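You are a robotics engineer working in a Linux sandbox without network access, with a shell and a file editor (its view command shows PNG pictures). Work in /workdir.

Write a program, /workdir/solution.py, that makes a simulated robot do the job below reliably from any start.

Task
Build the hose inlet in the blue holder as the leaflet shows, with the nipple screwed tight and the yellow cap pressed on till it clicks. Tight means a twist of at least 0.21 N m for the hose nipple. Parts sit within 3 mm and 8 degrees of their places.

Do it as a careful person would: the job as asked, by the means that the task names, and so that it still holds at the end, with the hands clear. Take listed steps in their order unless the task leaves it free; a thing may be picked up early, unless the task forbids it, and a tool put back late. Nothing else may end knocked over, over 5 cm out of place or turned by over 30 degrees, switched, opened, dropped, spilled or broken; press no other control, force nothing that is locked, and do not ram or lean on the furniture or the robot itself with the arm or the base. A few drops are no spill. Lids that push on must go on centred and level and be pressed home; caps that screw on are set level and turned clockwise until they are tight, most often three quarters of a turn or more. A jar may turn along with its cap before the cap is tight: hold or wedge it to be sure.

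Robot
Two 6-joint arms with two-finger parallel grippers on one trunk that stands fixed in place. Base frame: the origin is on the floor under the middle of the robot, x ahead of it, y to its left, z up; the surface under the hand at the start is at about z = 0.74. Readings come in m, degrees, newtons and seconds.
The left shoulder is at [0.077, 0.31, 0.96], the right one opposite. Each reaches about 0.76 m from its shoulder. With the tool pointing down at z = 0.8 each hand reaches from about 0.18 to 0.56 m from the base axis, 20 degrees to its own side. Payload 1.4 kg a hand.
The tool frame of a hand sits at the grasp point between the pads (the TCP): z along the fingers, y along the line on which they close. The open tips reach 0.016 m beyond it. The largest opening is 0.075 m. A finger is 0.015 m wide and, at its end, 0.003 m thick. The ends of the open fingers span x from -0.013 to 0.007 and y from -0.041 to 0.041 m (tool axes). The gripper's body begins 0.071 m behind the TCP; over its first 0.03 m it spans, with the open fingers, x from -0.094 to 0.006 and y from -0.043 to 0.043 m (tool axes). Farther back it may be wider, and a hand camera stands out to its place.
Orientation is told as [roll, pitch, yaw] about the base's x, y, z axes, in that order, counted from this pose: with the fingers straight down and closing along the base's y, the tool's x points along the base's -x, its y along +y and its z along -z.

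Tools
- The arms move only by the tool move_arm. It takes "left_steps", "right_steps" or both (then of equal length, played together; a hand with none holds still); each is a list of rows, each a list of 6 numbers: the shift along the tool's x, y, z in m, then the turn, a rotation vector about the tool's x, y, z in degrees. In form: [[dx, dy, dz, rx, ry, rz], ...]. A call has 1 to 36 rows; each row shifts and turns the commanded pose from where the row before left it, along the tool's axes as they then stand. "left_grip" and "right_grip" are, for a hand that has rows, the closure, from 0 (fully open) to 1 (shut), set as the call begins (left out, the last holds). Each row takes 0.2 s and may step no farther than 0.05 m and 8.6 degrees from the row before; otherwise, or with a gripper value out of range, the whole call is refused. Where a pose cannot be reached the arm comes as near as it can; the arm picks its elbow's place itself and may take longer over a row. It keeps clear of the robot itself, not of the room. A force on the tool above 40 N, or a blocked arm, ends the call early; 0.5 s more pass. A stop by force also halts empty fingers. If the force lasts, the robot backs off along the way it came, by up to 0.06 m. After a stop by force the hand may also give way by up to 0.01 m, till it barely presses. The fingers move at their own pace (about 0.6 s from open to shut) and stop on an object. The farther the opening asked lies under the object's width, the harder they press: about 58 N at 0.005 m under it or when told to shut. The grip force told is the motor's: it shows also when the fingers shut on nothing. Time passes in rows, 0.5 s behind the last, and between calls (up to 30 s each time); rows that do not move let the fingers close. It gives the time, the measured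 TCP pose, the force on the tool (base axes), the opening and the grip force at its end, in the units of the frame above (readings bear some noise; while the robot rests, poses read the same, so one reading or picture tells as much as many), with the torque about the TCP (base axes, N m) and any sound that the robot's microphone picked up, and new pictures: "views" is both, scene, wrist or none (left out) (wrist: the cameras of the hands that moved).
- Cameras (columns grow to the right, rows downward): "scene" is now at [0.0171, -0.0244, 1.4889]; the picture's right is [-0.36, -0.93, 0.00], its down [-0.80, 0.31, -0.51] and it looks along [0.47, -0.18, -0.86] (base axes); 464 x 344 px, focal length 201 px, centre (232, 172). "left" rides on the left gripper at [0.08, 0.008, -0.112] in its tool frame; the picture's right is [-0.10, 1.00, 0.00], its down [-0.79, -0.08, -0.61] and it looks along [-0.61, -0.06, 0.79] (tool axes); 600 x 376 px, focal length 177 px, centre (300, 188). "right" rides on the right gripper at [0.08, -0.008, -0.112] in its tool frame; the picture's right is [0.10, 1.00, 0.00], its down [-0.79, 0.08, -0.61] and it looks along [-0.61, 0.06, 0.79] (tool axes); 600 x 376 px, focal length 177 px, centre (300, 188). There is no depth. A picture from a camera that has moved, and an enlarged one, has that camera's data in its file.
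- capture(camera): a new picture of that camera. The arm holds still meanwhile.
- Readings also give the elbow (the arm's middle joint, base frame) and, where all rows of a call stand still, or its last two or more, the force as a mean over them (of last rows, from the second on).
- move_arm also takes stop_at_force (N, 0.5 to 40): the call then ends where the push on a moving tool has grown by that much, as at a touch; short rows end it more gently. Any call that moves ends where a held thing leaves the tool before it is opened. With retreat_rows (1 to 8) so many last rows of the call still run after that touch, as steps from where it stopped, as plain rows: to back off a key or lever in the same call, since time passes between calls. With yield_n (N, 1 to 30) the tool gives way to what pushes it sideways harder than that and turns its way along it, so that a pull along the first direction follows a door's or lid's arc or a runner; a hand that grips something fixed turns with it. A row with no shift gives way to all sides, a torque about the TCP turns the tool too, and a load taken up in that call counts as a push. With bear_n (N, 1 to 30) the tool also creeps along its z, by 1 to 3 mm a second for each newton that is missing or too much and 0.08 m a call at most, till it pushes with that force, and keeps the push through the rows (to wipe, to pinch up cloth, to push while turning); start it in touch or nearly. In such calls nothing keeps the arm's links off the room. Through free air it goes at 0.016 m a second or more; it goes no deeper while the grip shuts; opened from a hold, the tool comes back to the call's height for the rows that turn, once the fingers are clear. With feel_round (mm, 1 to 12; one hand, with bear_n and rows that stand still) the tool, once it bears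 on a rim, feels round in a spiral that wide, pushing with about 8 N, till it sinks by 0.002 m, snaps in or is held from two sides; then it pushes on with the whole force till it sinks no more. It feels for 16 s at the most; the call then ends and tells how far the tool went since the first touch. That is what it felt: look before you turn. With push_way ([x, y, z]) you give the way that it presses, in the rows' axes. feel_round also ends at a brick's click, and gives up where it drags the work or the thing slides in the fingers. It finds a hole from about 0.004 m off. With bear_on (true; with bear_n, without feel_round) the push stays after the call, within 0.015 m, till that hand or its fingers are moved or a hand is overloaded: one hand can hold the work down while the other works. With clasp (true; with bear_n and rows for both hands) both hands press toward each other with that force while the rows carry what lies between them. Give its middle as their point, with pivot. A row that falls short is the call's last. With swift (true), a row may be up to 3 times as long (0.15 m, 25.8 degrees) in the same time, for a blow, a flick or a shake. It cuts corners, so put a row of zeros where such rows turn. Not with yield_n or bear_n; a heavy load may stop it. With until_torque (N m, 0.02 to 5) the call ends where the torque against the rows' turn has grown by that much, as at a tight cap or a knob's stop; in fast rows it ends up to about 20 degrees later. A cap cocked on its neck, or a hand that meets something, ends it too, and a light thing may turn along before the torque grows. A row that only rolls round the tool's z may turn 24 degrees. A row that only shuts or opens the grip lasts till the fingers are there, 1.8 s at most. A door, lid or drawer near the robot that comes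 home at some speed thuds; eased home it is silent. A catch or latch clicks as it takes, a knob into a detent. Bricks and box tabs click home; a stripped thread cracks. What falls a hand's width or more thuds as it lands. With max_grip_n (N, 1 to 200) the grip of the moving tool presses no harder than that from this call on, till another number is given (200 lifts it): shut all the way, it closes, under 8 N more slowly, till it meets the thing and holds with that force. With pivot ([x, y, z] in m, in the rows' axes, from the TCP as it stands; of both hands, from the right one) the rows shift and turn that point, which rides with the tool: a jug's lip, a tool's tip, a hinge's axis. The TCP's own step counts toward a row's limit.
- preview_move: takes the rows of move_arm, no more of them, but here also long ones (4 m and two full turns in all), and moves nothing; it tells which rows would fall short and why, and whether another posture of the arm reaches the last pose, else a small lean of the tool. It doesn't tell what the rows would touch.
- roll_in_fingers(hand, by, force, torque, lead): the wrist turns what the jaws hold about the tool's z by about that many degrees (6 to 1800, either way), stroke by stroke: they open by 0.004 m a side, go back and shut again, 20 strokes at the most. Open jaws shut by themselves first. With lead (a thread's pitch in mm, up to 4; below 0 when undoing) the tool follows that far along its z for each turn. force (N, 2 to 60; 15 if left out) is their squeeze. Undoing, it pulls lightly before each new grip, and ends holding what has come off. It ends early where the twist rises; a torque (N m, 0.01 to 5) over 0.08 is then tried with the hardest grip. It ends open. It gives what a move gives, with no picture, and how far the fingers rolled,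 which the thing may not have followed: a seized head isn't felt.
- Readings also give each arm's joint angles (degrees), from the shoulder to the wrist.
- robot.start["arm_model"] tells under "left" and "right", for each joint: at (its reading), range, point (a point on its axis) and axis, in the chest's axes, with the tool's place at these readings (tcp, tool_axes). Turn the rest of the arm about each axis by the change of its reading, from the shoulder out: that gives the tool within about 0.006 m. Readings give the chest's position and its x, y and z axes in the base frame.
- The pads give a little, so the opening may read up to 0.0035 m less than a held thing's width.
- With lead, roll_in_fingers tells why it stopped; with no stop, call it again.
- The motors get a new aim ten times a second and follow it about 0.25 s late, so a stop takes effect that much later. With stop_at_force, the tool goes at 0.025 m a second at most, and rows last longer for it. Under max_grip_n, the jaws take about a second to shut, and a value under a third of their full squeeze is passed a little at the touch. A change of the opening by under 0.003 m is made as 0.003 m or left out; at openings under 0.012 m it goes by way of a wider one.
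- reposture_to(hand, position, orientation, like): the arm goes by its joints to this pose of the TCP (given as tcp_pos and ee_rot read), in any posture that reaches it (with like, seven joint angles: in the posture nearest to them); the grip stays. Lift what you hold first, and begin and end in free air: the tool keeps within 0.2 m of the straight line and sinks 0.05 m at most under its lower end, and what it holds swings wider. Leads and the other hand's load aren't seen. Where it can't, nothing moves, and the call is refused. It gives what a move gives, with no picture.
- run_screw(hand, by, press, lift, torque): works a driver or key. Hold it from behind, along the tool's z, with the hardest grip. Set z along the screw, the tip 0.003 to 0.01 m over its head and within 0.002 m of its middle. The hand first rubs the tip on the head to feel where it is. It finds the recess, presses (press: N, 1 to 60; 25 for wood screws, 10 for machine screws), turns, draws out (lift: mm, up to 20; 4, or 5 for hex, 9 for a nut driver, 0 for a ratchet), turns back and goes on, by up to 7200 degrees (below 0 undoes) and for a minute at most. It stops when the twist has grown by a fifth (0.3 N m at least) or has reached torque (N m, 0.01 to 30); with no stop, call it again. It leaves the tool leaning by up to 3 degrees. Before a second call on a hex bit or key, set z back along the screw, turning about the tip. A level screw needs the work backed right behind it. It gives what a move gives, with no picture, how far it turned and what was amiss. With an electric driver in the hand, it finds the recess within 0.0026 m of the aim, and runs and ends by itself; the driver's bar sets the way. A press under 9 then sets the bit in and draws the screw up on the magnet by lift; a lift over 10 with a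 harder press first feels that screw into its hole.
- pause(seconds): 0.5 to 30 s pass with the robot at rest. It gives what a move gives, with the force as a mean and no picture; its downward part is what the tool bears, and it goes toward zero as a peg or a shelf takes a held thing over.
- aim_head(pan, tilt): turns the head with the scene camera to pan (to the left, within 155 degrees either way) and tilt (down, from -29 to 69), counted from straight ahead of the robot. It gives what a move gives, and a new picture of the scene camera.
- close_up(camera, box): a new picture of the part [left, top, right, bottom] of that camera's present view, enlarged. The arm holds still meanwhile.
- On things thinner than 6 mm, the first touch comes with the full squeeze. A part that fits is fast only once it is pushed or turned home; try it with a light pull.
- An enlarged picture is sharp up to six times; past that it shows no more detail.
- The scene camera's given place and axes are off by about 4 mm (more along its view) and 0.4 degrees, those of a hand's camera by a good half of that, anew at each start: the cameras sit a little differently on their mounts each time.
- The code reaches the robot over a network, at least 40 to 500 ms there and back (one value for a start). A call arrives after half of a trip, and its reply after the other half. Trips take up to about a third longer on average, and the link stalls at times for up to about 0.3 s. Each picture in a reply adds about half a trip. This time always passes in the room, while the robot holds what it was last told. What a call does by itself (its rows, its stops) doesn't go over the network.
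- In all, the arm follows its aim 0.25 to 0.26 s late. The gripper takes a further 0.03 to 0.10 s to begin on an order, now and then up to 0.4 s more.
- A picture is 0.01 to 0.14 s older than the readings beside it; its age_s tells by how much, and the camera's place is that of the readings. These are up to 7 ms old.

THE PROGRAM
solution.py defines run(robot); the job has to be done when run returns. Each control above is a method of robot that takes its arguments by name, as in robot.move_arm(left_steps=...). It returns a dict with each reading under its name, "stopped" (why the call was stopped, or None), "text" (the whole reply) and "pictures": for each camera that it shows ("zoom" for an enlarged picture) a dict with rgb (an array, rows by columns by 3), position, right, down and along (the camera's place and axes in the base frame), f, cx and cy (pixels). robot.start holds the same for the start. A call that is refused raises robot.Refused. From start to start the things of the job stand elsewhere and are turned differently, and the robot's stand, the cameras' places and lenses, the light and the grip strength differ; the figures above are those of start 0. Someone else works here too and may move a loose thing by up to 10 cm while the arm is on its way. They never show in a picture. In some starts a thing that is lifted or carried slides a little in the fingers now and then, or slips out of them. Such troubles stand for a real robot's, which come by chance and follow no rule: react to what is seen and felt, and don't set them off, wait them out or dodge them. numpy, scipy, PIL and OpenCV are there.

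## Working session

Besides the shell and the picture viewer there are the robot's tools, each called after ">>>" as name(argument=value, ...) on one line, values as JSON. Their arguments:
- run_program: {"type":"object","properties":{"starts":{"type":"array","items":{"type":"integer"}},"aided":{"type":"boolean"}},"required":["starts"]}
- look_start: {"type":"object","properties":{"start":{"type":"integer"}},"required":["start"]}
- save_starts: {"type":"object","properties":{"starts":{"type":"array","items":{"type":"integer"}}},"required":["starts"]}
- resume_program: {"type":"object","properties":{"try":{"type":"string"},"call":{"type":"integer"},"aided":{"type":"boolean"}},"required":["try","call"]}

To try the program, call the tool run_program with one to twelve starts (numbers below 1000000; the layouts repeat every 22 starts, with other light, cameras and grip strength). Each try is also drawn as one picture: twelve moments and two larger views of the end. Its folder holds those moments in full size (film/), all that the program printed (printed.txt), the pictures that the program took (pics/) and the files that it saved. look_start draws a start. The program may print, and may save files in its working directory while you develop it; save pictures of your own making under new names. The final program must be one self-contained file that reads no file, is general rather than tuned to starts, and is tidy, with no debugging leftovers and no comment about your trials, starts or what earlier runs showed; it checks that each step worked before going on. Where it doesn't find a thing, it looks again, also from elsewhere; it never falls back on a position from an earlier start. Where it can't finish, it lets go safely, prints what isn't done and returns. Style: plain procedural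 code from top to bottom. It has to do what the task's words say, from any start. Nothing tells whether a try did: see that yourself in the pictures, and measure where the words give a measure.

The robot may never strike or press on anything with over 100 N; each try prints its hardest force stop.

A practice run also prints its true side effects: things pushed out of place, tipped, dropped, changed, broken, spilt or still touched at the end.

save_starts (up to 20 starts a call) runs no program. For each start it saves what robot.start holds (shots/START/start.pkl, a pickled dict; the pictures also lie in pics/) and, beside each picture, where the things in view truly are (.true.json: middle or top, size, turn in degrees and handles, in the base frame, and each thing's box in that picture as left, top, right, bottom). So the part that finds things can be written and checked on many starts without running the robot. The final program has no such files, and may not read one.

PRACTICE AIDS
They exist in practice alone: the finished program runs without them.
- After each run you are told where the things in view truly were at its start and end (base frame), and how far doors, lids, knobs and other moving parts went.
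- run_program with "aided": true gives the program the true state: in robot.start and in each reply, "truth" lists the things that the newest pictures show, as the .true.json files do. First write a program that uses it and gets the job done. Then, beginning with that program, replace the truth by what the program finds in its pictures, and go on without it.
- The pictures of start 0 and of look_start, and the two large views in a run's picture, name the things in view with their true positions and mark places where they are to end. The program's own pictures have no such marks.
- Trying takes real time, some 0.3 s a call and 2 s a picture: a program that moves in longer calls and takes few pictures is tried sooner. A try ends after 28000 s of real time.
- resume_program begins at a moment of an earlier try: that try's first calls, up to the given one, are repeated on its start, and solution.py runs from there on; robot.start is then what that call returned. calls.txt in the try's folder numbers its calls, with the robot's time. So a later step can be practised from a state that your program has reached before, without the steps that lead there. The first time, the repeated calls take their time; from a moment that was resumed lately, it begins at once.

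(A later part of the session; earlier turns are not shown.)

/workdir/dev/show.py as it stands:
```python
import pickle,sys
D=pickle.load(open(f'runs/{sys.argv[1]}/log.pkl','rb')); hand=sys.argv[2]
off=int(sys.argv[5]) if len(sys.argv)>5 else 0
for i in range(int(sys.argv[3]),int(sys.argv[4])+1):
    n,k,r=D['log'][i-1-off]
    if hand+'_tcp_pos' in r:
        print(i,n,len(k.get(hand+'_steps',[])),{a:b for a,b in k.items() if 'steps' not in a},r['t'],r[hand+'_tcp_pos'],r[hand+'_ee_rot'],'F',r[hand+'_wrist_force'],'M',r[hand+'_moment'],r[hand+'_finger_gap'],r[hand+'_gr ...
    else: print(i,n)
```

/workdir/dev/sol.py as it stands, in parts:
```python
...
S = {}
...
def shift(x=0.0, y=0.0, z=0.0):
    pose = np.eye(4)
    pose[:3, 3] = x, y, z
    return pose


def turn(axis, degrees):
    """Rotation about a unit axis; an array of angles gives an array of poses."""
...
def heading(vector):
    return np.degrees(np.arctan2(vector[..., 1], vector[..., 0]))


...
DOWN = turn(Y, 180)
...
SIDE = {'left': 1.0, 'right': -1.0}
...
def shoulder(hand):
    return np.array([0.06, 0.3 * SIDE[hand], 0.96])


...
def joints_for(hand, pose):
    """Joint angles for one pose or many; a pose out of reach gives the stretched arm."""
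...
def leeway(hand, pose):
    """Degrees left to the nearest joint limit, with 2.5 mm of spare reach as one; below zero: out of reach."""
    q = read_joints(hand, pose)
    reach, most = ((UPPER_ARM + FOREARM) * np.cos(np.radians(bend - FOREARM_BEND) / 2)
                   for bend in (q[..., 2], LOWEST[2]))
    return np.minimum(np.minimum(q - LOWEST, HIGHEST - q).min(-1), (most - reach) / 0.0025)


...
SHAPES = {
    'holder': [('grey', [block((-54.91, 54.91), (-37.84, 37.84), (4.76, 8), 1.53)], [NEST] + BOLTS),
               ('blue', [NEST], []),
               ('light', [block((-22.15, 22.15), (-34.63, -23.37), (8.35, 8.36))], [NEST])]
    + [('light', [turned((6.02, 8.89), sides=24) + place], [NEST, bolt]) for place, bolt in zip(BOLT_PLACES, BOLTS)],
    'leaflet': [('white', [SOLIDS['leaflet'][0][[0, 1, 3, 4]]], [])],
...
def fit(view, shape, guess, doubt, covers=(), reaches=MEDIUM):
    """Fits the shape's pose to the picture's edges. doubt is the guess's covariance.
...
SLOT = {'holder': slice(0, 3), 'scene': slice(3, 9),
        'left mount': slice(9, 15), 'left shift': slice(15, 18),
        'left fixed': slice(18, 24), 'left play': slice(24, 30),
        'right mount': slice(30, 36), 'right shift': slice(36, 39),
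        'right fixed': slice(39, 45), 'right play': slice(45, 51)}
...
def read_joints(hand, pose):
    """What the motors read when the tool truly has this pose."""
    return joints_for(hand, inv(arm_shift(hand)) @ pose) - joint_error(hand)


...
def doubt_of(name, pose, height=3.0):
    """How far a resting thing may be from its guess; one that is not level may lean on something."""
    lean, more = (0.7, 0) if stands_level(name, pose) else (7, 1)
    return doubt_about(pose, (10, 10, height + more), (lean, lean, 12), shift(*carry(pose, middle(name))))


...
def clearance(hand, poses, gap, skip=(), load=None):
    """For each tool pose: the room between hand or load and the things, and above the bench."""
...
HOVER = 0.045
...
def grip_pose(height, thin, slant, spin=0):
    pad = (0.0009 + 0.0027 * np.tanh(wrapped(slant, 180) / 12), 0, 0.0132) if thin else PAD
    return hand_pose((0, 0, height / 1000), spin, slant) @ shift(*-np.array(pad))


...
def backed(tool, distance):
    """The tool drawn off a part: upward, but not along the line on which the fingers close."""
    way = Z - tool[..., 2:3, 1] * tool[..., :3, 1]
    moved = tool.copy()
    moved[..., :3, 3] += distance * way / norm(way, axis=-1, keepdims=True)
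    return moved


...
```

```bash
cd /workdir; cat runs/033_start2/printed.txt | cut -c1-170 | grep -v "holder \(left\|right\) q=0.[89]"
```

```text
  plan nipple cost 10.1 st 38/77 rank 1 slant 105 from [0.58  0.168 0.761] tilt 15 to [ 0.325 -0.089  0.762] tilt 15
  [1] c3 nipple left q=0.98 [ 4.   3.7  1.1  0.1 -0.4  1.7]
  [2] c7 nipple left q=0.92 [-0.3  0.3  0.2 -0.3  0.2 -0.1]
  c17 at grip: off [-0.1  0.1  0.3 -0.1  0.2  0.4] lead [-0.4 -0.1  0.1 -0.  -0.1 -0. ] F [-5.7, 1.2, 0.0] M [-0.02, -0.02, 0.02] gap 0.0252 grip 0.0
  c18 gripped: off [ 0.3 -0.2  1.  -0.2  0.1  0.5] lead [-0.8  0.2 -0.7  0.  -0.1 -0.1] F [1.3, -0.5, 0.2] M [-0.03, 0.0, -0.02] gap 0.0116 grip 33.8
  [3] c22 held nipple left q=0.97 [ 0.1 -0.3  0.1  0.   0.2 -0.3]
  [4] c24 held nipple left q=0.94 [ 0.  -0.4  0.1 -0.2 -0.2 -0.3]
  c32 down: off [ 0.8 -0.   0.2 -0.1 -0.1 -0.1] lead [-2.6 -0.3 -1.9 -0.   0.1  0. ] F [0.1, 0.2, 1.0] M [0.0, 0.01, 0.01] gap 0.0116 grip 34.2
  [5] c38 nipple left q=0.92 [ 0.8 -0.4  0.6 -1.   0.1 -0.5]
  plan nipple cost 5.8 st 1/77 rank 0 slant 50 from [ 0.326 -0.09   0.763] tilt 39 to [ 0.446 -0.008  0.836] tilt 50
  [6] c43 nipple right q=0.85 [-1.6  0.1 -1.6  0.3  0.5  0.1]
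  [7] c47 nipple right q=0.81 [ 0.4 -0.5 -0.4 -0.9  1.3 -0.1]
  c51 at grip: off [-0.6 -0.1 -0.2  0.3 -0.3  0.3] lead [ 3.4 -1.5 -0.3 -0.2 -0.4 -0.3] F [-1.0, -0.5, -0.8] M [0.01, -0.02, 0.01] gap 0.026 grip 0.0
  c52 gripped: off [ 0.4 -0.7  0.2  0.4 -0.5  0.3] lead [ 2.4 -0.9 -0.7 -0.3 -0.2 -0.3] F [-1.7, -0.1, -0.1] M [0.01, 0.0, -0.03] gap 0.0118 grip 33.7
  [8] c56 held nipple right q=1.00 [-0.8 -0.3 -0.1 -1.  -0.3 -1.1]
  [9] c58 held nipple right q=0.98 [ 1.1 -0.3 -0.1  1.7  0.3  1.4]
  [11] c60 held nipple right q=0.97 [-0.4  0.4  0.3  0.2 -0.7  0.4]
  [12] c61 inlet right q=0.87 [ 0.3  0.   0.   0.  -0.   0.2]
  [14] c64 held nipple right q=0.99 [-0.1 -0.   0.1  0.1 -0.2  0. ]
  [15] c65 inlet right q=0.89 [ 0.5  0.1 -0.   0.  -0.   0.2]
  c65 line_up 0.0090: off [-1.   0.3 -0.8 -0.1  0.1  0.1] lead [ 5.4  1.6  2.4  0.5 -1.   0.2] F [-1.0, -0.5, -1.3] M [-0.06, 0.02, 0.02] gap 0.0118 grip 34.0
  [17] c70 held nipple right q=0.99 [ 0.  -0.   0.   0.2 -0.1  0. ]
  [18] c71 inlet right q=0.88 [ 0.6  0.3  0.   0.  -0.   0.2]
  c71 line_up 0.0030: off [-0.3  0.2  1.1 -0.1 -0.2  0.1] lead [ 4.   0.5  0.8  0.2 -0.7  0.2] F [-0.3, 0.8, 0.5] M [0.0, 0.03, -0.02] gap 0.0118 grip 33.4
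  c73 depth 0.001: off [-0.   0.1 -0.3 -0.2 -0.1  0.2] lead [ 4.5  0.   1.7  0.3 -0.7  0. ] F [-1.3, 0.2, 0.1] M [0.0, -0.03, 0.02] gap 0.0118 grip 33.4
  c76 depth 0.005: off [ 0.4  0.5 -2.7  0.  -0.3  0.3] lead [ 4.  -0.8 -1.7  0.  -0.5 -0.2] F [-0.3, -1.5, 1.5] M [-0.02, -0.02, 0.0] gap 0.0118 grip 33.9
  [20] c84 inlet right q=0.95 [ 0.   0.3 -0.   0.  -0.   0.2]
  [21] c85 fitted nipple right q=0.86 [ 0.  -0.1 39.6 -0.3  0.1 27.7]
c85 NOTE nipple seated leans False
c85 NOTE inlet_grip right tilt 10.0 sweep 150
  [23] c89 inlet right q=0.75 [-0.1  0.5 -0.   0.  -0.   0.1]
  [25] c93 fitted nipple right q=0.89 [ 0.2  0.  39.1 -0.2 -0.8 86.8]
c93 NOTE depth 0.0029 behind None
    tw M 0.05 off [-0.5  0.2 -2.6] lag 0.5 gap 0.012
    tw M 0.06 off [-0.4  0.9 -1.6] lag 0.6 gap 0.012
    tw M 0.03 off [-0.1  0.3 -2.3] lag 0.5 gap 0.012
    tw M 0.06 off [-0.  -0.2 -2.7] lag 0.5 gap 0.012
    tw M 0.06 off [-0.8  0.4 -3.2] lag 0.5 gap 0.012
  [27] c105 fitted nipple right q=0.95 [  0.3  -0.5  38.9  -0.1  -0.6 116.6]
c105 NOTE depth 0.0031 behind -0.2609
    tw M 0.08 off [ 0.1  1.1 -0.5] lag 0.6 gap 0.0118
    tw M 0.07 off [ 0.6  0.9 -1. ] lag 0.4 gap 0.0118
    tw M 0.04 off [ 1.5 -0.6 -1.3] lag 0.4 gap 0.0118
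    tw M 0.05 off [-0.2  0.3 -1.2] lag 0.4 gap 0.0118
    tw M 0.05 off [-0.3 -0.8 -1.9] lag 0.3 gap 0.0118
  [29] c118 fitted nipple right q=0.92 [  0.4  -0.4  37.9  -0.2  -0.7 149.1]
c118 NOTE depth 0.0041 behind 2.4797
    tw M 0.04 off [ 0.3  0.  -2.7] lag 0.9 gap 0.012
    tw M 0.04 off [ 0.3  0.7 -2.3] lag 0.5 gap 0.012
    tw M 0.06 off [ 0.2  0.8 -3.2] lag 0.4 gap 0.0118
    tw M 0.04 off [-0.1  0.5 -3.2] lag 0.9 gap 0.0118
    tw M -0.01 off [ 0.5 -1.  -2.9] lag 0.2 gap 0.0118
  [31] c134 fitted nipple right q=0.96 [  0.4  -0.6  37.2  -0.5  -0.5 178.2]
c134 NOTE depth 0.0048 behind -0.8653
    tw M 0.06 off [-0.   0.1  0.1] lag 0.5 gap 0.012
    tw M 0.04 off [-0.1  0.3  0.5] lag 0.7 gap 0.012
    tw M 0.02 off [-0.2  0.5 -0.2] lag 0.7 gap 0.012
    tw M 0.04 off [-0.2 -0.9 -0.4] lag 0.5 gap 0.012
    tw M 0.10 off [ 0.  -0.5 -0.4] lag 0.7 gap 0.012
  [33] c151 fitted nipple right q=0.91 [   0.3   -0.4   36.5    0.7    0.5 -151. ]
c151 NOTE depth 0.0055 behind 0.8465
    tw M 0.06 off [-0.6  2.2 -0.4] lag 0.6 gap 0.0116
    tw M 0.06 off [ 1.1 -0.4 -0.5] lag 0.4 gap 0.0116
    tw M 0.06 off [ 0.8  0.  -0.3] lag 0.7 gap 0.0116
    tw M 0.08 off [ 0.4  0.  -1.1] lag 0.6 gap 0.0116
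    tw M 0.05 off [ 0.5 -1.1 -0.5] lag 0.5 gap 0.0116
  [35] c164 fitted nipple right q=0.94 [   0.5   -0.5   35.6    0.5    0.2 -120.9]
c164 NOTE depth 0.0064 behind 0.1183
    tw M 0.02 off [-0.2  2.2 -0.9] lag 0.6 gap 0.0118
    tw M 0.02 off [ 0.7  1.6 -0.4] lag 0.6 gap 0.0118
    tw M 0.04 off [ 1.6 -0.2 -1.1] lag 0.4 gap 0.0118
    tw M 0.03 off [ 0.4 -0.  -1.4] lag 0.5 gap 0.0118
    tw M 0.05 off [-0.3 -1.2 -1.2] lag 0.4 gap 0.0118
  [37] c179 fitted nipple right q=0.89 [  0.6  -0.4  34.3   0.7  -0.  -89.6]
c179 NOTE depth 0.0077 behind 1.2166
    tw M 0.04 off [-0.6  1.5 -1.4] lag 0.8 gap 0.0116
    tw M 0.04 off [ 0.7  0.8 -2.2] lag 0.5 gap 0.0116
    tw M 0.02 off [ 1.5 -0.3 -1.6] lag 0.4 gap 0.0116
    tw M 0.07 off [ 0.6 -0.1 -2.3] lag 0.5 gap 0.0116
    tw M 0.03 off [ 0.  -0.4 -2.6] lag 0.5 gap 0.0116
  [39] c194 fitted nipple right q=0.92 [  0.2  -0.6  34.    0.5  -0.1 -60.3]
c194 NOTE depth 0.008 behind -0.6152
    tw M 0.02 off [ 0.1 -0.3 -0.2] lag 0.6 gap 0.0118
    tw M 0.05 off [ 0.5 -0.6  0.1] lag 0.4 gap 0.0118
    tw M 0.04 off [-0.5  0.2 -0.7] lag 0.5 gap 0.0118
    tw M 0.04 off [-0.7  0.3 -1.2] lag 0.6 gap 0.0118
    tw M 0.01 off [-0.4  0.2 -0.8] lag 0.4 gap 0.0118
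  [41] c210 fitted nipple right q=0.92 [  0.4  -0.5  33.4   0.5  -0.2 -29.5]
c210 NOTE depth 0.0086 behind 0.7761
    tw M 0.07 off [ 0.8 -0.5 -0.4] lag 0.3 gap 0.012
    tw M 0.06 off [-0.2  0.3 -0.9] lag 0.6 gap 0.012
    tw M 0.13 off [ 1.6 -0.6 -0.7] lag 1.1 gap 0.0116
    tw M 0.14 off [ 0.1  0.2 -1.5] lag 1.0 gap 0.012
    tw M 0.16 off [-0.3 -0.4 -1. ] lag 1.5 gap 0.0116
  [43] c227 fitted nipple right q=0.87 [ 0.2 -0.6 32.9  0.4 -0.4 16. ]
c227 NOTE depth 0.0091 behind 15.4906
c233 NOTE inlet_grip right tilt 10.0 sweep 60
  [45] c237 inlet right q=0.95 [ 0.1  0.1  0.  -0.  -0.  -2.2]
  [47] c241 fitted nipple right q=0.95 [ 0.1 -0.2 32.8 -0.  -0.4 18. ]
  c245 hex: off [-0.   0.2  0.3 -0.1 -0.   0.2] lead [ 3.2 -2.8 -1.4 -0.1 -0.2 -0.4] F [-0.1, 0.4, -0.2] M [0.0, -0.04, -0.01] gap 0.0252 grip 55.1
    tw M 0.12 off [-1.3  1.5  0.4] lag 1.5 gap 0.0252
    tw M 0.21 off [ 0.1 -0.1  0.5] lag 2.1 gap 0.0252
    tw M 0.22 off [ 0.2 -0.   0.6] lag 2.3 gap 0.0252
    tw M 0.31 off [-0.2  0.1  0.3] lag 2.5 gap 0.0252
    tw M 0.37 off [ 0.1 -0.2  0.7] lag 3.0 gap 0.0252
    tw M 0.40 off [-0.3  0.3  0.4] lag 3.4 gap 0.0252
    tw M 0.45 off [-0.5  0.7  0.2] lag 3.6 gap 0.0252
    tw M 0.52 off [-0.1  0.   0.3] lag 3.9 gap 0.0252
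  [48] c256 fitted nipple right q=0.89 [-0.4 -1.  33.2  0.1 -0.5  6.8]
The nipple is tightened to about 0.43 N m.
  [50] c262 inlet right q=0.84 [ 0.2 -0.3 -0.   0.  -0.  -2.1]
  [51] c263 fitted nipple right q=0.88 [ 0.1  0.  33.2 -0.4 -0.3  7.3]
c263 NOTE nipple seated leans False
Done: nipple
STATE 1 call 263
  plan cap cost 4.5 st 1/5 rank 0 slant 30 from [ 0.592 -0.017  0.758] tilt 30 to [0.446 0.005 0.849] tilt 30
  [52] c269 cap left q=0.77 [11.8 -2.4  1.1 -0.1  0.1  0.6]
Trying again: there is no way to take the cap
  c273 move_arm stopped in row 2 (left hand): the force on the tool passed its limit at 40 N (the readings are from after the stop); the commanded pose is now the measure
  c274 move_arm None ['stops so far: 1, the hardest at 40 N']
Trying again: there is no way to take the cap
  c275 move_arm None ['stops so far: 1, the hardest at 40 N']
  c276 move_arm None ['stops so far: 1, the hardest at 40 N']
  c277 move_arm None ['stops so far: 1, the hardest at 40 N']
  c278 move_arm None ['stops so far: 1, the hardest at 40 N']
  c279 move_arm stopped in row 2 (left hand): the force on the tool passed its limit at 40 N (the readings are from after the stop); the commanded pose is now the measure
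  c280 move_arm None ['stops so far: 2, the hardest at 40 N']
Trying again: there is no way to take the cap
  c281 move_arm None ['stops so far: 2, the hardest at 40 N']
  c282 move_arm None ['stops so far: 2, the hardest at 40 N']
  c283 move_arm None ['stops so far: 2, the hardest at 40 N']
  c284 move_arm None ['stops so far: 2, the hardest at 40 N']
  c285 move_arm stopped in row 1 (left hand): the force on the tool passed its limit at 40 N (the readings are from after the stop); the commanded pose is now the measure
Trying again: there is no way to take the cap
  c286 move_arm None ['stops so far: 3, the hardest at 40 N']
  c287 move_arm None ['stops so far: 3, the hardest at 40 N']
  c288 move_arm None ['stops so far: 3, the hardest at 40 N']
  c289 move_arm None ['stops so far: 3, the hardest at 40 N']
  c290 move_arm stopped in row 1 (left hand): the force on the tool passed its limit at 40 N (the readings are from after the stop); the commanded pose is now the measure
  c291 move_arm stopped in row 11 (left hand): the force on the tool passed its limit at 40 N (the readings are from after the stop); the commanded pose is now the measur
Trying again: there is no way to take the cap
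  c292 move_arm None ['stops so far: 5, the hardest at 40 N']
  c293 move_arm None ['stops so far: 5, the hardest at 40 N']
  c294 move_arm None ['stops so far: 5, the hardest at 40 N']
  c295 move_arm None ['stops so far: 5, the hardest at 40 N']
  c296 move_arm stopped in row 2 (left hand): the force on the tool passed its limit at 40 N (the readings are from after the stop); the commanded pose is now the measure
  c297 move_arm None ['stops so far: 6, the hardest at 40 N']
Trying again: there is no way to take the cap
  c298 move_arm None ['stops so far: 6, the hardest at 40 N']
  c299 move_arm None ['stops so far: 6, the hardest at 40 N']
  c300 move_arm None ['stops so far: 6, the hardest at 40 N']
  c301 move_arm None ['stops so far: 6, the hardest at 40 N']
  c302 move_arm None ['stops so far: 6, the hardest at 40 N']
  c303 move_arm None ['stops so far: 6, the hardest at 40 N']
  c304 move_arm None ['stops so far: 6, the hardest at 40 N']
Trying again: there is no way to take the cap
  c305 move_arm None ['stops so far: 6, the hardest at 40 N']
  c306 move_arm None ['stops so far: 6, the hardest at 40 N']
  c307 move_arm None ['stops so far: 6, the hardest at 40 N']
  c308 move_arm None ['stops so far: 6, the hardest at 40 N']
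  c309 move_arm stopped in row 4 (left hand): the force on the tool passed its limit at 40 N (the readings are from after the stop); the commanded pose is now the measure
Trying again: there is no way to take the cap
  c310 move_arm None ['stops so far: 7, the hardest at 40 N']
  c311 move_arm None ['stops so far: 7, the hardest at 40 N']
  c312 move_arm None ['stops so far: 7, the hardest at 40 N']
  c313 move_arm stopped in row 2 (left hand): the force on the tool passed its limit at 40 N (the readings are from after the stop); the commanded pose is now the measure
  c314 move_arm None ['stops so far: 8, the hardest at 40 N']
  c315 move_arm None ['stops so far: 8, the hardest at 40 N']
  c316 move_arm None ['stops so far: 8, the hardest at 40 N']
Trying again: there is no way to take the cap
  c317 move_arm stopped in row 3 (left hand): the force on the tool passed its limit at 40 N (the readings are from after the stop); the commanded pose is now the measure
  c318 move_arm None ['stops so far: 9, the hardest at 40 N']
  c319 move_arm None ['stops so far: 9, the hardest at 40 N']
  c320 move_arm None ['stops so far: 9, the hardest at 40 N']
  c321 move_arm stopped in row 2 (left hand): the force on the tool passed its limit at 40 N (the readings are from after the stop); the commanded pose is now the measure
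  c322 move_arm stopped in row 4 (left hand): the force on the tool passed its limit at 40 N (the readings are from after the stop); the commanded pose is now the measure
Trying again: there is no way to take the cap
  c323 move_arm None ['stops so far: 11, the hardest at 40 N']
  c324 move_arm None ['stops so far: 11, the hardest at 40 N']
  c325 move_arm None ['stops so far: 11, the hardest at 40 N']
  c326 move_arm None ['stops so far: 11, the hardest at 40 N']
  c327 move_arm stopped in row 2 (left hand): the force on the tool passed its limit at 40 N (the readings are from after the stop); the commanded pose is now the measure
  c328 move_arm None ['stops so far: 12, the hardest at 40 N']
Trying again: there is no way to take the cap
  c329 move_arm None ['stops so far: 12, the hardest at 40 N']
  c330 move_arm None ['stops so far: 12, the hardest at 40 N']
  c331 move_arm None ['stops so far: 12, the hardest at 40 N']
  c332 move_arm stopped in row 2 (left hand): the force on the tool passed its limit at 40 N (the readings are from after the stop); the commanded pose is now the measure
  c333 move_arm None ['stops so far: 13, the hardest at 40 N']
Trying again: there is no way to take the cap
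  c334 move_arm None ['stops so far: 13, the hardest at 40 N']
  c335 move_arm None ['stops so far: 13, the hardest at 40 N']
  c336 move_arm None ['stops so far: 13, the hardest at 40 N']
  c337 move_arm None ['stops so far: 13, the hardest at 40 N']
  c338 move_arm None ['stops so far: 13, the hardest at 40 N']
Trying again: there is no way to take the cap
  c339 move_arm None ['stops so far: 13, the hardest at 40 N']
  c340 move_arm None ['stops so far: 13, the hardest at 40 N']
  c341 move_arm None ['stops so far: 13, the hardest at 40 N']
  c342 move_arm None ['stops so far: 13, the hardest at 40 N']
  c343 move_arm None ['stops so far: 13, the hardest at 40 N']
  c344 move_arm None ['stops so far: 13, the hardest at 40 N']
Trying again: there is no way to take the cap
  c345 move_arm None ['stops so far: 13, the hardest at 40 N']
  c346 move_arm None ['stops so far: 13, the hardest at 40 N']
  c347 move_arm None ['stops so far: 13, the hardest at 40 N']
  c348 move_arm None ['stops so far: 13, the hardest at 40 N']
  c349 move_arm None ['stops so far: 13, the hardest at 40 N']
Trying again: there is no way to take the cap
  c350 move_arm None ['stops so far: 13, the hardest at 40 N']
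  c351 move_arm None ['stops so far: 13, the hardest at 40 N']
  c352 move_arm None ['stops so far: 13, the hardest at 40 N']
  c353 move_arm None ['stops so far: 13, the hardest at 40 N']
  c354 move_arm None ['stops so far: 13, the hardest at 40 N']
  c355 move_arm None ['stops so far: 13, the hardest at 40 N']
Trying again: there is no way to take the cap
  c356 move_arm None ['stops so far: 13, the hardest at 40 N']
  c357 move_arm None ['stops so far: 13, the hardest at 40 N']
  c358 move_arm None ['stops so far: 13, the hardest at 40 N']
  c359 move_arm None ['stops so far: 13, the hardest at 40 N']
  c360 move_arm None ['stops so far: 13, the hardest at 40 N']
  c361 move_arm None ['stops so far: 13, the hardest at 40 N']
  c362 move_arm None ['stops so far: 13, the hardest at 40 N']
Trying again: there is no way to take the cap
  c363 move_arm None ['stops so far: 13, the hardest at 40 N']
  c364 move_arm None ['stops so far: 13, the hardest at 40 N']
  c365 move_arm None ['stops so far: 13, the hardest at 40 N']
  c366 move_arm None ['stops so far: 13, the hardest at 40 N']
  c367 move_arm None ['stops so far: 13, the hardest at 40 N']
  c368 move_arm None ['stops so far: 13, the hardest at 40 N']
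Trying again: there is no way to take the cap
  c369 move_arm None ['stops so far: 13, the hardest at 40 N']
  c370 move_arm None ['stops so far: 13, the hardest at 40 N']
  c371 move_arm None ['stops so far: 13, the hardest at 40 N']
  c372 move_arm None ['stops so far: 13, the hardest at 40 N']
  c373 move_arm None ['stops so far: 13, the hardest at 40 N']
  c374 move_arm None ['stops so far: 13, the hardest at 40 N']
Trying again: there is no way to take the cap
  c375 move_arm None ['stops so far: 13, the hardest at 40 N']
  c376 move_arm None ['stops so far: 13, the hardest at 40 N']
  c377 move_arm None ['stops so far: 13, the hardest at 40 N']
  c378 move_arm None ['stops so far: 13, the hardest at 40 N']
  c379 move_arm None ['stops so far: 13, the hardest at 40 N']
Given up: the cap could not be put in
  c380 move_arm None ['stops so far: 13, the hardest at 40 N']
  c381 move_arm None ['stops so far: 13, the hardest at 40 N']
cpu 46.8
```

```bash
cd /workdir; python dev/show.py 033_start2 left 264 293 | cut -c1-200; python - <<'EOF'
import pickle
D=pickle.load(open('/workdir/runs/033_start2/log.pkl','rb'))
for c in (268,272,273): print(D['log'][c-1][2]['text'],'\n')
EOF
```

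```text
264 move_arm 0 {} 701.1 [0.1934, 0.5645, 0.9721] [0.0, -4.3, 43.8] F [0.2, 0.1, 0.1] M [0.01, -0.01, 0.04] 0.0256 0.0 
265 move_arm 0 {} 702.1 [0.1934, 0.5645, 0.9721] [0.0, -4.3, 43.8] F [-0.5, 1.0, 0.2] M [0.04, 0.0, 0.02] 0.0256 0.0 
266 move_arm 36 {} 710.0 [0.6206, 0.1371, 0.8515] [1.0, -29.5, -19.2] F [-4.8, 2.0, 0.1] M [0.02, -0.01, 0.01] 0.0256 0.0 
267 move_arm 7 {} 712.0 [0.5911, -0.0261, 0.8171] [-0.4, -34.6, -31.3] F [-5.2, 2.6, -0.6] M [0.01, -0.02, -0.03] 0.0256 0.0 
268 move_arm 1 {'left_grip': 0.5733333333333333, 'max_grip_n': 200} 713.1 [0.5915, -0.0267, 0.8161] [-0.5, -34.4, -31.3] F [-0.8, 0.1, 0.1] M [0.04, -0.03, -0.02] 0.0316 0.0 
269 close_up
270 move_arm 1 {} 715.0 [0.5959, -0.0286, 0.8206] [-0.5, -35.2, -31.3] F [-4.7, 3.9, 0.3] M [0.01, -0.04, 0.01] 0.0316 0.1 
271 move_arm 1 {'left_grip': 0.4053333333333333, 'max_grip_n': 200} 716.0 [0.5939, -0.0278, 0.8186] [-0.5, -34.6, -31.3] F [-2.7, 0.1, 0.4] M [0.0, -0.03, 0.03] 0.0448 0.1 
272 move_arm 3 {} 717.2 [0.5871, -0.023, 0.8184] [-0.5, -32.6, -31.3] F [-4.0, 2.8, -0.7] M [-0.01, 0.0, 0.02] 0.0448 0.0 
273 move_arm 2 {} 718.5 [0.5549, -0.0052, 0.7703] [-0.6, -22.7, -31.3] F [-3.2, 1.9, 0.3] M [-0.01, 0.07, -0.04] 0.0446 0.1 stopped in row 2 (left hand): the force on the tool passed its limit a
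274 move_arm 14 {} 722.0 [0.5923, -0.0256, 0.8413] [-0.3, -34.9, -31.4] F [2.1, -1.3, -1.3] M [0.05, 0.08, 0.02] 0.0448 0.1 
275 move_arm 4 {} 724.2 [0.6018, -0.0327, 0.8645] [-0.4, -38.9, -31.4] F [1.6, -1.8, 0.5] M [0.01, 0.05, 0.01] 0.0448 0.1 
276 move_arm 1 {'left_grip': 0.2293333333333334, 'max_grip_n': 200} 725.2 [0.5985, -0.0301, 0.8537] [-0.4, -37.6, -31.3] F [2.6, -2.2, -0.1] M [0.02, 0.06, -0.01] 0.0576 0.0 
277 move_arm 3 {} 726.5 [0.5986, -0.0303, 0.8785] [-0.4, -39.0, -31.3] F [-4.5, 2.7, -1.8] M [-0.04, -0.04, -0.01] 0.0576 0.1 
278 move_arm 2 {} 727.5 [0.5903, -0.0257, 0.8561] [-0.3, -35.4, -31.4] F [-13.1, 8.3, -3.7] M [-0.02, 0.0, -0.02] 0.0576 0.2 
279 move_arm 2 {} 728.6 [0.5679, -0.0116, 0.8085] [-0.4, -27.2, -31.3] F [2.9, -0.8, -0.6] M [0.0, 0.05, -0.01] 0.0576 0.1 stopped in row 2 (left hand): the force on the tool passed its limit a
280 move_arm 13 {} 731.9 [0.5982, -0.0295, 0.8964] [-0.2, -39.6, -31.4] F [-5.1, 2.0, 0.0] M [-0.02, -0.04, 0.02] 0.0576 0.1 
281 move_arm 8 {} 734.9 [0.6025, -0.0323, 0.9222] [-0.1, -43.1, -31.5] F [2.6, -1.0, 1.8] M [0.02, -0.02, 0.01] 0.0576 0.0 
282 move_arm 1 {'left_grip': 0.058666666666666645, 'max_grip_n': 200} 735.7 [0.5989, -0.0302, 0.9076] [0.1, -41.4, -31.6] F [2.1, -2.0, 0.4] M [0.02, 0.01, 0.03] 0.0708 0.0 
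283 move_arm 3 {} 737.0 [0.6013, -0.0317, 0.936] [0.1, -43.6, -31.6] F [-3.4, 2.7, -1.5] M [-0.03, -0.05, 0.02] 0.0708 0.1 
284 move_arm 2 {} 738.0 [0.5778, -0.0174, 0.8827] [0.1, -33.8, -31.6] F [-29.4, 17.1, -8.9] M [-0.02, 0.02, 0.02] 0.0708 0.0 
285 move_arm 15 {} 738.7 [0.5721, -0.0144, 0.8663] [-0.1, -31.3, -31.5] F [4.6, -1.3, 0.5] M [-0.01, 0.04, 0.02] 0.0708 0.1 stopped in row 1 (left hand): the force on the tool passed its limit a
286 move_arm 1 {} 740.2 [0.5733, -0.0146, 0.8656] [-0.1, -31.5, -31.5] F [5.6, -3.9, -0.5] M [0.0, 0.03, -0.02] 0.0708 0.1 
287 move_arm 1 {'left_grip': 0.0, 'max_grip_n': 200} 741.2 [0.5736, -0.0152, 0.8692] [0.0, -31.9, -31.5] F [-0.2, 0.6, -1.4] M [-0.02, -0.03, 0.01] 0.0748 0.0 
288 move_arm 3 {} 742.5 [0.5726, -0.0151, 0.8902] [0.1, -32.7, -31.6] F [-4.4, 3.0, -0.3] M [-0.03, -0.04, 0.01] 0.0748 0.1 
289 move_arm 1 {} 743.3 [0.5604, -0.0073, 0.8565] [-0.1, -27.4, -31.5] F [-20.3, 12.6, -5.3] M [-0.01, -0.09, 0.02] 0.0748 0.0 
290 move_arm 2 {} 744.1 [0.5419, 0.0039, 0.8194] [-0.1, -20.7, -31.5] F [-0.7, 0.6, -2.0] M [0.04, 0.05, 0.02] 0.0748 0.0 stopped in row 1 (left hand): the force on the tool passed its limit a
291 move_arm 11 {} 747.3 [0.53, 0.0104, 0.8187] [-0.1, -17.4, -31.6] F [-1.3, 2.5, -1.2] M [0.04, 0.06, 0.01] 0.0748 0.1 stopped in row 11 (left hand): the force on the tool passed its limit 
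292 move_arm 1 {} 748.9 [0.5365, 0.006, 0.8251] [-0.1, -19.5, -31.6] F [3.7, -2.3, 0.1] M [0.01, 0.03, -0.02] 0.0748 0.0 
293 move_arm 1 {'left_grip': 0.0, 'max_grip_n': 200} 749.7 [0.5365, 0.006, 0.8251] [-0.1, -19.5, -31.6] F [5.0, -1.9, -0.6] M [0.02, 0.01, 0.02] 0.0748 0.1 
t: 713.1
left_tcp_pos: [0.5915, -0.0267, 0.8161]
left_ee_rot: [-0.5, -34.4, -31.3]
left_wrist_force: [-0.8, 0.1, 0.1]
left_mean force: [-1.92, 1.42, 0.17]
left_moment: [0.04, -0.03, -0.02]
left_finger_gap: 0.0316
left_gripper_force: 0.0
left_joint angles: [31.5, 72.7, 0.0, 30.9, 42.0, 89.5, 0.1]
left_elbow: [0.292, 0.158, 1.0388]
right_tcp_pos: [0.2072, -0.5417, 0.971]
right_ee_rot: [1.6, 1.6, -45.3]
right_wrist_force: [0.4, 0.7, 0.0]
right_mean force: [0.48, -0.54, 0.24]
right_moment: [-0.01, 0.0, -0.03]
right_finger_gap: 0.042
right_gripper_force: 0.1
right_joint angles: [-57.5, 13.5, 0.0, 91.8, 76.6, 88.7, -12.2]
right_elbow: [0.104, -0.369, 1.217]
left joints allow a turn about the tool's z of: [120.0, -120.0]
chest position: [-0.0, 0.0001, 0.9599]
chest axes: [[1.0, 0.0, 0.0], [0.0, 1.0, 0.0], [0.0, 0.0, 1.0]]
head pan, tilt: [-3.0, 58.0] 

t: 717.2
left_tcp_pos: [0.5871, -0.023, 0.8184]
left_ee_rot: [-0.5, -32.6, -31.3]
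left_wrist_force: [-4.0, 2.8, -0.7]
left_moment: [-0.01, 0.0, 0.02]
left_finger_gap: 0.0448
left_gripper_force: 0.0
left_joint angles: [31.4, 74.2, 0.0, 26.7, 46.5, 89.5, 0.1]
left_elbow: [0.2941, 0.1569, 1.0319]
right_tcp_pos: [0.2071, -0.5417, 0.971]
right_ee_rot: [1.6, 1.6, -45.3]
right_wrist_force: [1.4, -1.0, 0.5]
right_moment: [-0.01, 0.0, 0.04]
right_finger_gap: 0.042
right_gripper_force: 0.1
right_joint angles: [-57.5, 13.5, 0.0, 91.9, 76.6, 88.7, -12.2]
right_elbow: [0.104, -0.369, 1.217]
left joints allow a turn about the tool's z of: [120.0, -120.0]
chest position: [-0.0, 0.0001, 0.9599]
chest axes: [[1.0, 0.0, 0.0], [0.0, 1.0, 0.0], [0.0, 0.0, 1.0]]
head pan, tilt: [-3.0, 58.0] 

t: 718.5
left_tcp_pos: [0.5549, -0.0052, 0.7703]
left_ee_rot: [-0.6, -22.7, -31.3]
left_wrist_force: [-3.2, 1.9, 0.3]
left_moment: [-0.01, 0.07, -0.04]
left_finger_gap: 0.0446
left_gripper_force: 0.1
left_joint angles: [31.5, 77.1, 0.0, 29.0, 51.3, 89.4, 0.1]
left_elbow: [0.297, 0.155, 1.0189]
right_tcp_pos: [0.2075, -0.5415, 0.971]
right_ee_rot: [1.7, 1.6, -45.3]
right_wrist_force: [0.7, 0.2, 0.1]
right_moment: [-0.02, -0.03, 0.03]
right_finger_gap: 0.042
right_gripper_force: 0.0
right_joint angles: [-57.5, 13.5, 0.0, 91.8, 76.6, 88.7, -12.2]
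right_elbow: [0.104, -0.369, 1.217]
left joints allow a turn about the tool's z of: [120.0, -120.0]
chest position: [-0.0, 0.0001, 0.9599]
chest axes: [[1.0, 0.0, 0.0001], [0.0, 1.0, 0.0], [-0.0001, 0.0, 1.0]]
head pan, tilt: [-3.0, 58.0]
stops so far: 1, the hardest at 40 N
stopped in row 2 (left hand): the force on the tool passed its limit at 40 N (the readings are from after the stop); the commanded pose is now the measured one 
```

View /workdir/runs/033_start2/film.png

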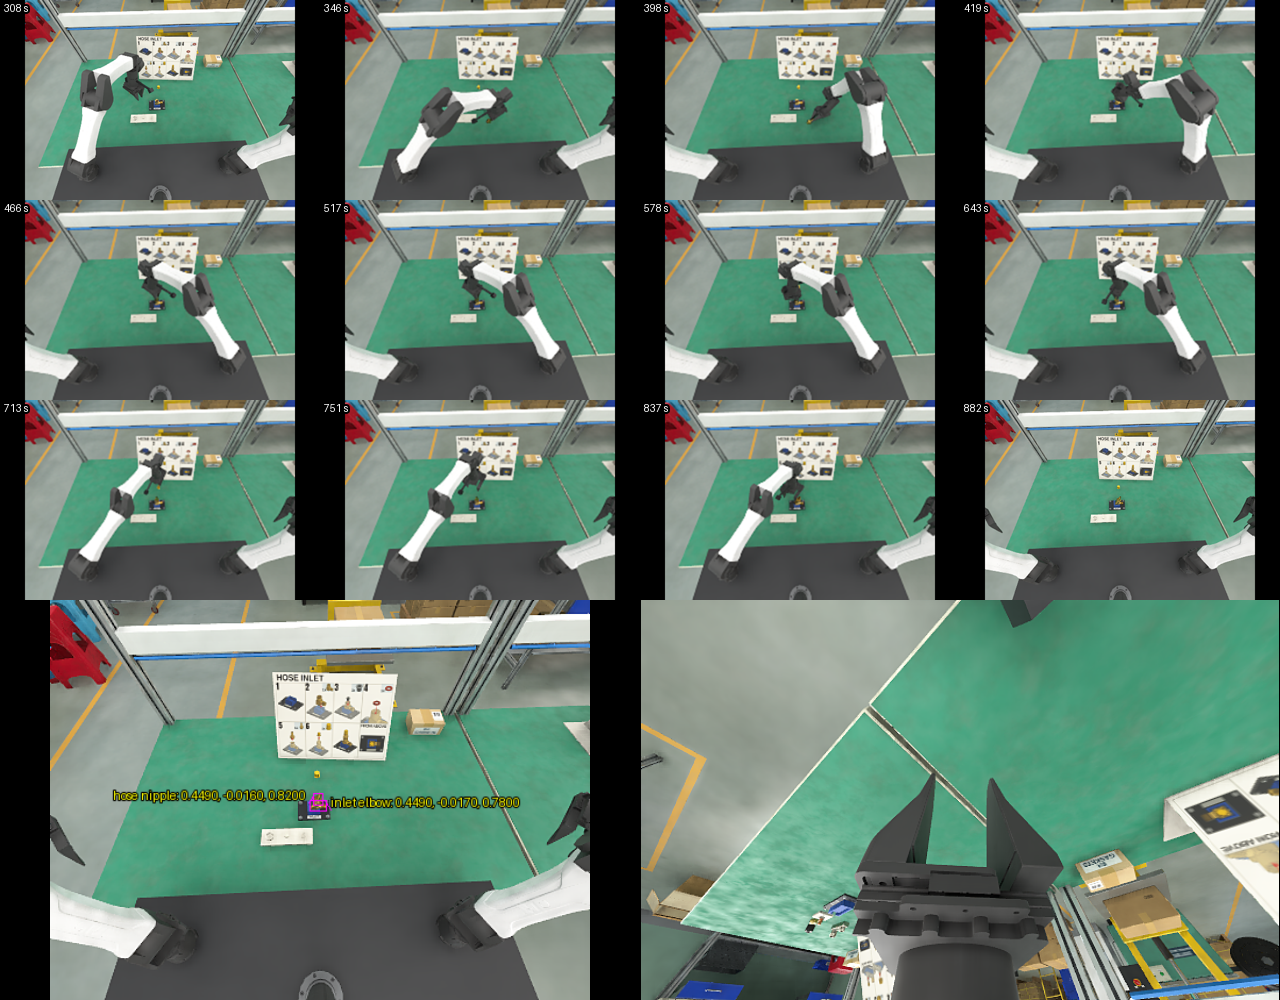

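View /workdir/runs/033_start2/fit_052.jpg

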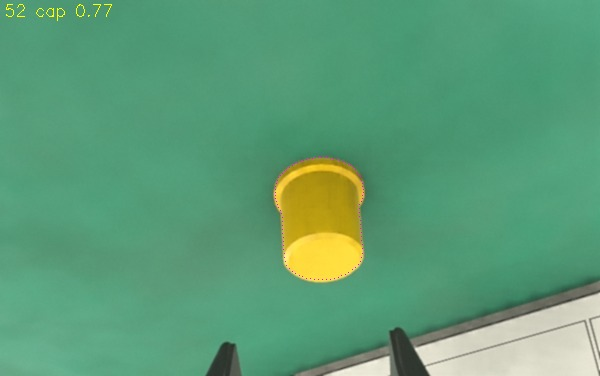

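```bash
cd /workdir; cat > /tmp/j.py <<'EOF'
import sys, pickle; sys.path.insert(0,'dev')
from sol import *
np.set_printoptions(precision=1, suppress=True, linewidth=200, floatmode='fixed', sign=' ')
hand='left'
D = pickle.load(open(f'runs/033_start2/log.pkl','rb'))
def rd(r):
    roll,pitch,yaw = r[hand+'_ee_rot']
    return shift(*r[hand+'_tcp_pos']) @ turn(Z, yaw) @ turn(Y, pitch) @ turn(X, roll) @ DOWN
aim = pickle.load(open('runs/033_start2/state_1.pkl','rb'))['aim'][hand]
for i,(n,k,r) in enumerate(D['log'][:292],1):
    if i<264 or n!='move_arm' or hand+'_steps' not in k: continue
    for row in k[hand+'_steps']:
        st=shift(*np.round(row[:3],4)); st[:3,:3]=Rotation.from_rotvec(np.radians(row[3:])).as_matrix(); aim=aim@st
    print(i,len(k[hand+'_steps']),'aim',aim[:3,3]*1000,joints_for(hand,aim)[:4],'read',rd(r)[:3,3]*1000,np.delete(r[hand+'_joint angles'],2)[:4],r[hand+'_wrist_force'],[l for l in r['text'].split('\n') if not l.startswith(('t:','left_','right_','chest','head','left joints','stops'))])
    if r['stopped']: aim=rd(r)
EOF
python /tmp/j.py | cut -c1-260; python - <<'EOF'
import pickle
s=pickle.load(open('/workdir/shots/2/start.pkl','rb'))
print(s['arm_model']['left'])
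EOF
```

```text
266 36 aim [ 620.2  135.5  849.0] [ 16.4  61.6  43.3  45.7] read [ 620.6  137.1  851.5] [ 16.3  61.3  43.4  45.8] [-4.8, 2.0, 0.1] []
267 7 aim [588.9 -26.2 814.5] [ 31.5  71.6  33.4  40.8] read [591.1 -26.1 817.1] [ 31.5  71.8  32.5  41.1] [-5.2, 2.6, -0.6] []
268 1 aim [588.9 -26.2 814.5] [ 31.5  71.6  33.4  40.8] read [591.5 -26.7 816.1] [ 31.5  72.7  30.9  42.0] [-0.8, 0.1, 0.1] []
270 1 aim [591.0 -26.7 816.0] [ 31.4  72.7  30.9  42.1] read [595.9 -28.6 820.6] [ 31.4  74.1  27.4  43.3] [-4.7, 3.9, 0.3] []
271 1 aim [591.0 -26.7 816.0] [ 31.4  72.7  30.9  42.1] read [593.9 -27.8 818.6] [ 31.4  74.4  27.0  44.0] [-2.7, 0.1, 0.4] []
272 3 aim [591.0 -26.8 829.5] [ 31.5  73.1  27.1  45.5] read [587.1 -23.0 818.4] [ 31.4  74.2  26.7  46.5] [-4.0, 2.8, -0.7] []
273 2 aim [591.0 -26.9 836.0] [ 31.5  73.7  24.4  47.6] read [554.9  -5.2 770.3] [ 31.5  77.1  29.0  51.3] [-3.2, 1.9, 0.3] ['stopped in row 2 (left hand): the force on the tool passed its limit at 40 N (the readings are from after the stop); the commanded pos
274 14 aim [587.0 -23.1 829.2] [ 31.4  76.3  19.9  51.4] read [592.3 -25.6 841.3] [ 31.4  72.2  26.4  46.5] [2.1, -1.3, -1.3] []
275 4 aim [592.3 -25.6 841.3] [ 31.4  72.2  26.4  46.5] read [601.8 -32.7 864.5] [ 31.5  70.6  25.9  44.6] [1.6, -1.8, 0.5] []
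276 1 aim [592.3 -25.6 841.3] [ 31.4  72.2  26.4  46.5] read [598.5 -30.1 853.7] [ 31.4  70.1  28.8  43.4] [2.6, -2.2, -0.1] []
277 3 aim [592.2 -25.6 854.8] [ 31.4  75.0  17.6  52.5] read [598.6 -30.3 878.5] [ 31.4  68.2  27.6  45.3] [-4.5, 2.7, -1.8] []
278 2 aim [591.9 -25.3 846.9] [ 31.4  77.6  13.8  54.9] read [590.3 -25.7 856.1] [ 31.5  70.3  27.1  47.3] [-13.1, 8.3, -3.7] []
279 2 aim [592.0 -25.3 853.4] [ 31.4  76.9  13.8  55.6] read [567.9 -11.6 808.5] [ 31.4  73.3  28.9  50.6] [2.9, -0.8, -0.6] ['stopped in row 2 (left hand): the force on the tool passed its limit at 40 N (the readings are from after the stop); the commanded po
280 13 aim [590.4 -25.9 867.4] [ 31.5  75.5  13.8  55.5] read [598.2 -29.5 896.4] [ 31.4  67.9  24.5  48.1] [-5.1, 2.0, 0.0] []
281 8 aim [598.2 -29.5 896.4] [ 31.4  67.9  24.4  48.1] read [602.5 -32.3 922.2] [ 31.5  63.9  28.1  44.9] [2.6, -1.0, 1.8] []
282 1 aim [598.2 -29.5 896.4] [ 31.4  67.9  24.4  48.1] read [598.9 -30.2 907.6] [ 31.5  63.8  30.8  44.0] [2.1, -2.0, 0.4] []
283 3 aim [598.2 -29.5 909.9] [ 31.4  71.7  13.8  55.0] read [601.3 -31.7 936.0] [ 31.5  64.1  24.7  47.6] [-3.4, 2.7, -1.5] []
284 2 aim [598.2 -29.5 916.4] [ 31.4  71.0  13.8  55.7] read [577.8 -17.4 882.7] [ 31.5  65.9  29.0  51.3] [-29.4, 17.1, -8.9] []
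285 15 aim [622.2 -44.3 980.6] [ 31.4  66.5  13.8  50.5] read [572.1 -14.4 866.3] [ 31.5  67.2  29.2  52.3] [4.6, -1.3, 0.5] ['stopped in row 1 (left hand): the force on the tool passed its limit at 40 N (the readings are from after the stop); the commanded po
286 1 aim [572.1 -14.4 866.3] [ 31.5  67.3  29.1  52.3] read [573.3 -14.6 865.6] [ 31.5  67.5  28.9  52.1] [5.6, -3.9, -0.5] []
287 1 aim [572.1 -14.4 866.3] [ 31.5  67.3  29.1  52.3] read [573.6 -15.2 869.2] [ 31.5  67.0  29.2  51.9] [-0.2, 0.6, -1.4] []
288 3 aim [572.0 -14.6 879.8] [ 31.5  70.0  20.6  58.1] read [572.6 -15.1 890.2] [ 31.6  66.4  25.8  55.1] [-4.4, 3.0, -0.3] []
289 1 aim [572.6 -14.7 875.5] [ 31.5  73.8  13.8  61.8] read [560.4  -7.3 856.5] [ 31.5  68.4  27.9  56.3] [-20.3, 12.6, -5.3] []
290 2 aim [572.6 -14.7 882.0] [ 31.5  73.1  13.8  62.4] read [ 541.9    3.9  819.4] [ 31.5  70.9  29.8  58.5] [-0.7, 0.6, -2.0] ['stopped in row 1 (left hand): the force on the tool passed its limit at 40 N (the readings are from after the stop); the commanded
291 11 aim [560.2  -7.3 868.1] [ 31.5  73.0  16.0  63.8] read [ 530.0   10.4  818.7] [ 31.6  71.5  28.2  62.9] [-1.3, 2.5, -1.2] ['stopped in row 11 (left hand): the force on the tool passed its limit at 40 N (the readings are from after the stop); the command
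292 1 aim [ 530.0   10.4  818.7] [ 31.6  71.6  28.1  62.9] read [ 536.5    6.0  825.1] [ 31.7  71.2  27.7  61.6] [3.7, -2.3, 0.1] []
{'at': [17.94, 16.03, 0.0, 89.33, 74.1, 89.76, 17.97], 'range': [[-148.0, 173.0], [-88.0, 118.0], [0.0, 0.0], [2.0, 175.0], [-88.0, 88.0], [2.0, 178.0], [-118.0, 118.0]], 'point': [[0.06, 0.3, -0.0409], [0.079, 0.2938, 0.0], [0.079, 0.2938, 0.0], [0.1484, 0.2714, 0.2537], [0.3883, 0.1937, 0.2467], [0.4265, 0.1814, 0.1731], [0.3892, 0.1933, 0.1374]], 'axis': [[0.0, 0.0, -1.0], [0.308, 0.9514, 0.0], [0.0, 0.0, 0.0], [0.308, 0.9514, 0.0], [0.308, 0.9514, 0.0], [0.9514, -0.3079, 0.0094], [-0.0076, 0.0069, 0.9999]], 'slides': [False, False, False, False, False, False, False], 'tcp': [0.3462, 0.1924, 0.0061], 'tool_axes': [[-1.0, -0.0006, -0.0076], [-0.0005, 1.0, -0.0069], [0.0076, -0.0069, -0.9999]]}
```

```bash
cd /workdir; cat > /tmp/p.py <<'EOF'
import sys, pickle; sys.path.insert(0,'dev')
from sol import *
S.update(pickle.load(open('runs/033_start2/state_1.pkl','rb')))
print(S['things']['cap'][:3,3], S['things']['leaflet'][:3,3], S['state'][SLOT['left fixed']], S['state'][SLOT['right fixed']])
name='cap'
for hand in SIDE:
  for slant in (20,25,30,35,40):
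    az=heading(S['things']['cap'][:3,3]-shoulder(hand))
    for d in (0,):
        t=shift(*S['things']['cap'][:3,3])@turn(Z,az+d)@grip_pose(11,False,slant)
        print(hand,slant,d,leeway(hand,t).round(1),leeway(hand,shift(z=HOVER)@t).round(1),[(x*1000).round(1) for x in clearance(hand,np.array([t,backed(t,.02),backed(t,.045)]),0.032,['cap'])],read_joints(hand,t).round(0))
D=pickle.load(open('runs/033_start2/log.pkl','rb'))
f=[f for f in D['fits'] if f['n']==52][0]
for h in (1,3,10):
    p,q,_=fit(f['view'],SHAPES['cap'],f['pose'],doubt_of('cap',f['pose'],h),f['covers']); print(h,p[:3,3],q)
EOF
python /tmp/p.py
```

```text
[ 0.598 -0.02   0.739] [ 0.679 -0.084  0.741] [ 0.159 -0.037  0.071  4.114  1.447  1.333] [ 0.134  0.306 -0.209 -1.888  0.957 -0.564]
left 20 0 -10.3 -10.3 [array([19.4, 27. , 32. ]), array([ 3.5, 23.5, 48.5])] [31. 85. 14. 57. 89. -1.]
left 25 0 -10.3 -10.3 [array([15.7, 20.7, 29. ]), array([ 3.1, 23.1, 48.1])] [31. 86. 14. 51. 89. -1.]
left 30 0 4.1 2.1 [array([ 8. , 18.8, 26.6]), array([ 2.7, 22.7, 47.7])] [31. 74. 39. 33. 89. -1.]
left 35 0 12.4 10.7 [array([ 8. , 13.1, 20.8]), array([ 2.4, 22.4, 47.4])] [31. 67. 55. 19. 89. -1.]
left 40 0 20.4 19.0 [array([ 7.5, 13.8, 20.7]), array([ 2.1, 22.1, 47.1])] [31. 63. 66.  7. 89. -1.]
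right 20 0 -10.0 -10.0 [array([35., 35., 35.]), array([ 3.5, 23.5, 48.5])] [27. 86. 14. 62. 89.  0.]
right 25 0 -10.0 -10.0 [array([29., 35., 35.]), array([ 3.1, 23.1, 48.1])] [27. 86. 14. 57. 89.  0.]
right 30 0 3.2 1.4 [array([17.6, 33.7, 35. ]), array([ 2.7, 22.7, 47.7])] [27. 76. 36. 40. 89.  0.]
right 35 0 11.6 10.0 [array([20.5, 20.5, 35. ]), array([ 2.4, 22.4, 47.4])] [27. 68. 54. 25. 89.  0.]
right 40 0 19.6 18.3 [array([14.6, 22.8, 30.5]), array([ 2.1, 22.1, 47.1])] [27. 64. 65. 13. 89.  0.]
1 [ 0.608 -0.021  0.743] 1.0
3 [ 0.607 -0.021  0.743] 1.0
10 [ 0.607 -0.021  0.743] 1.0
```

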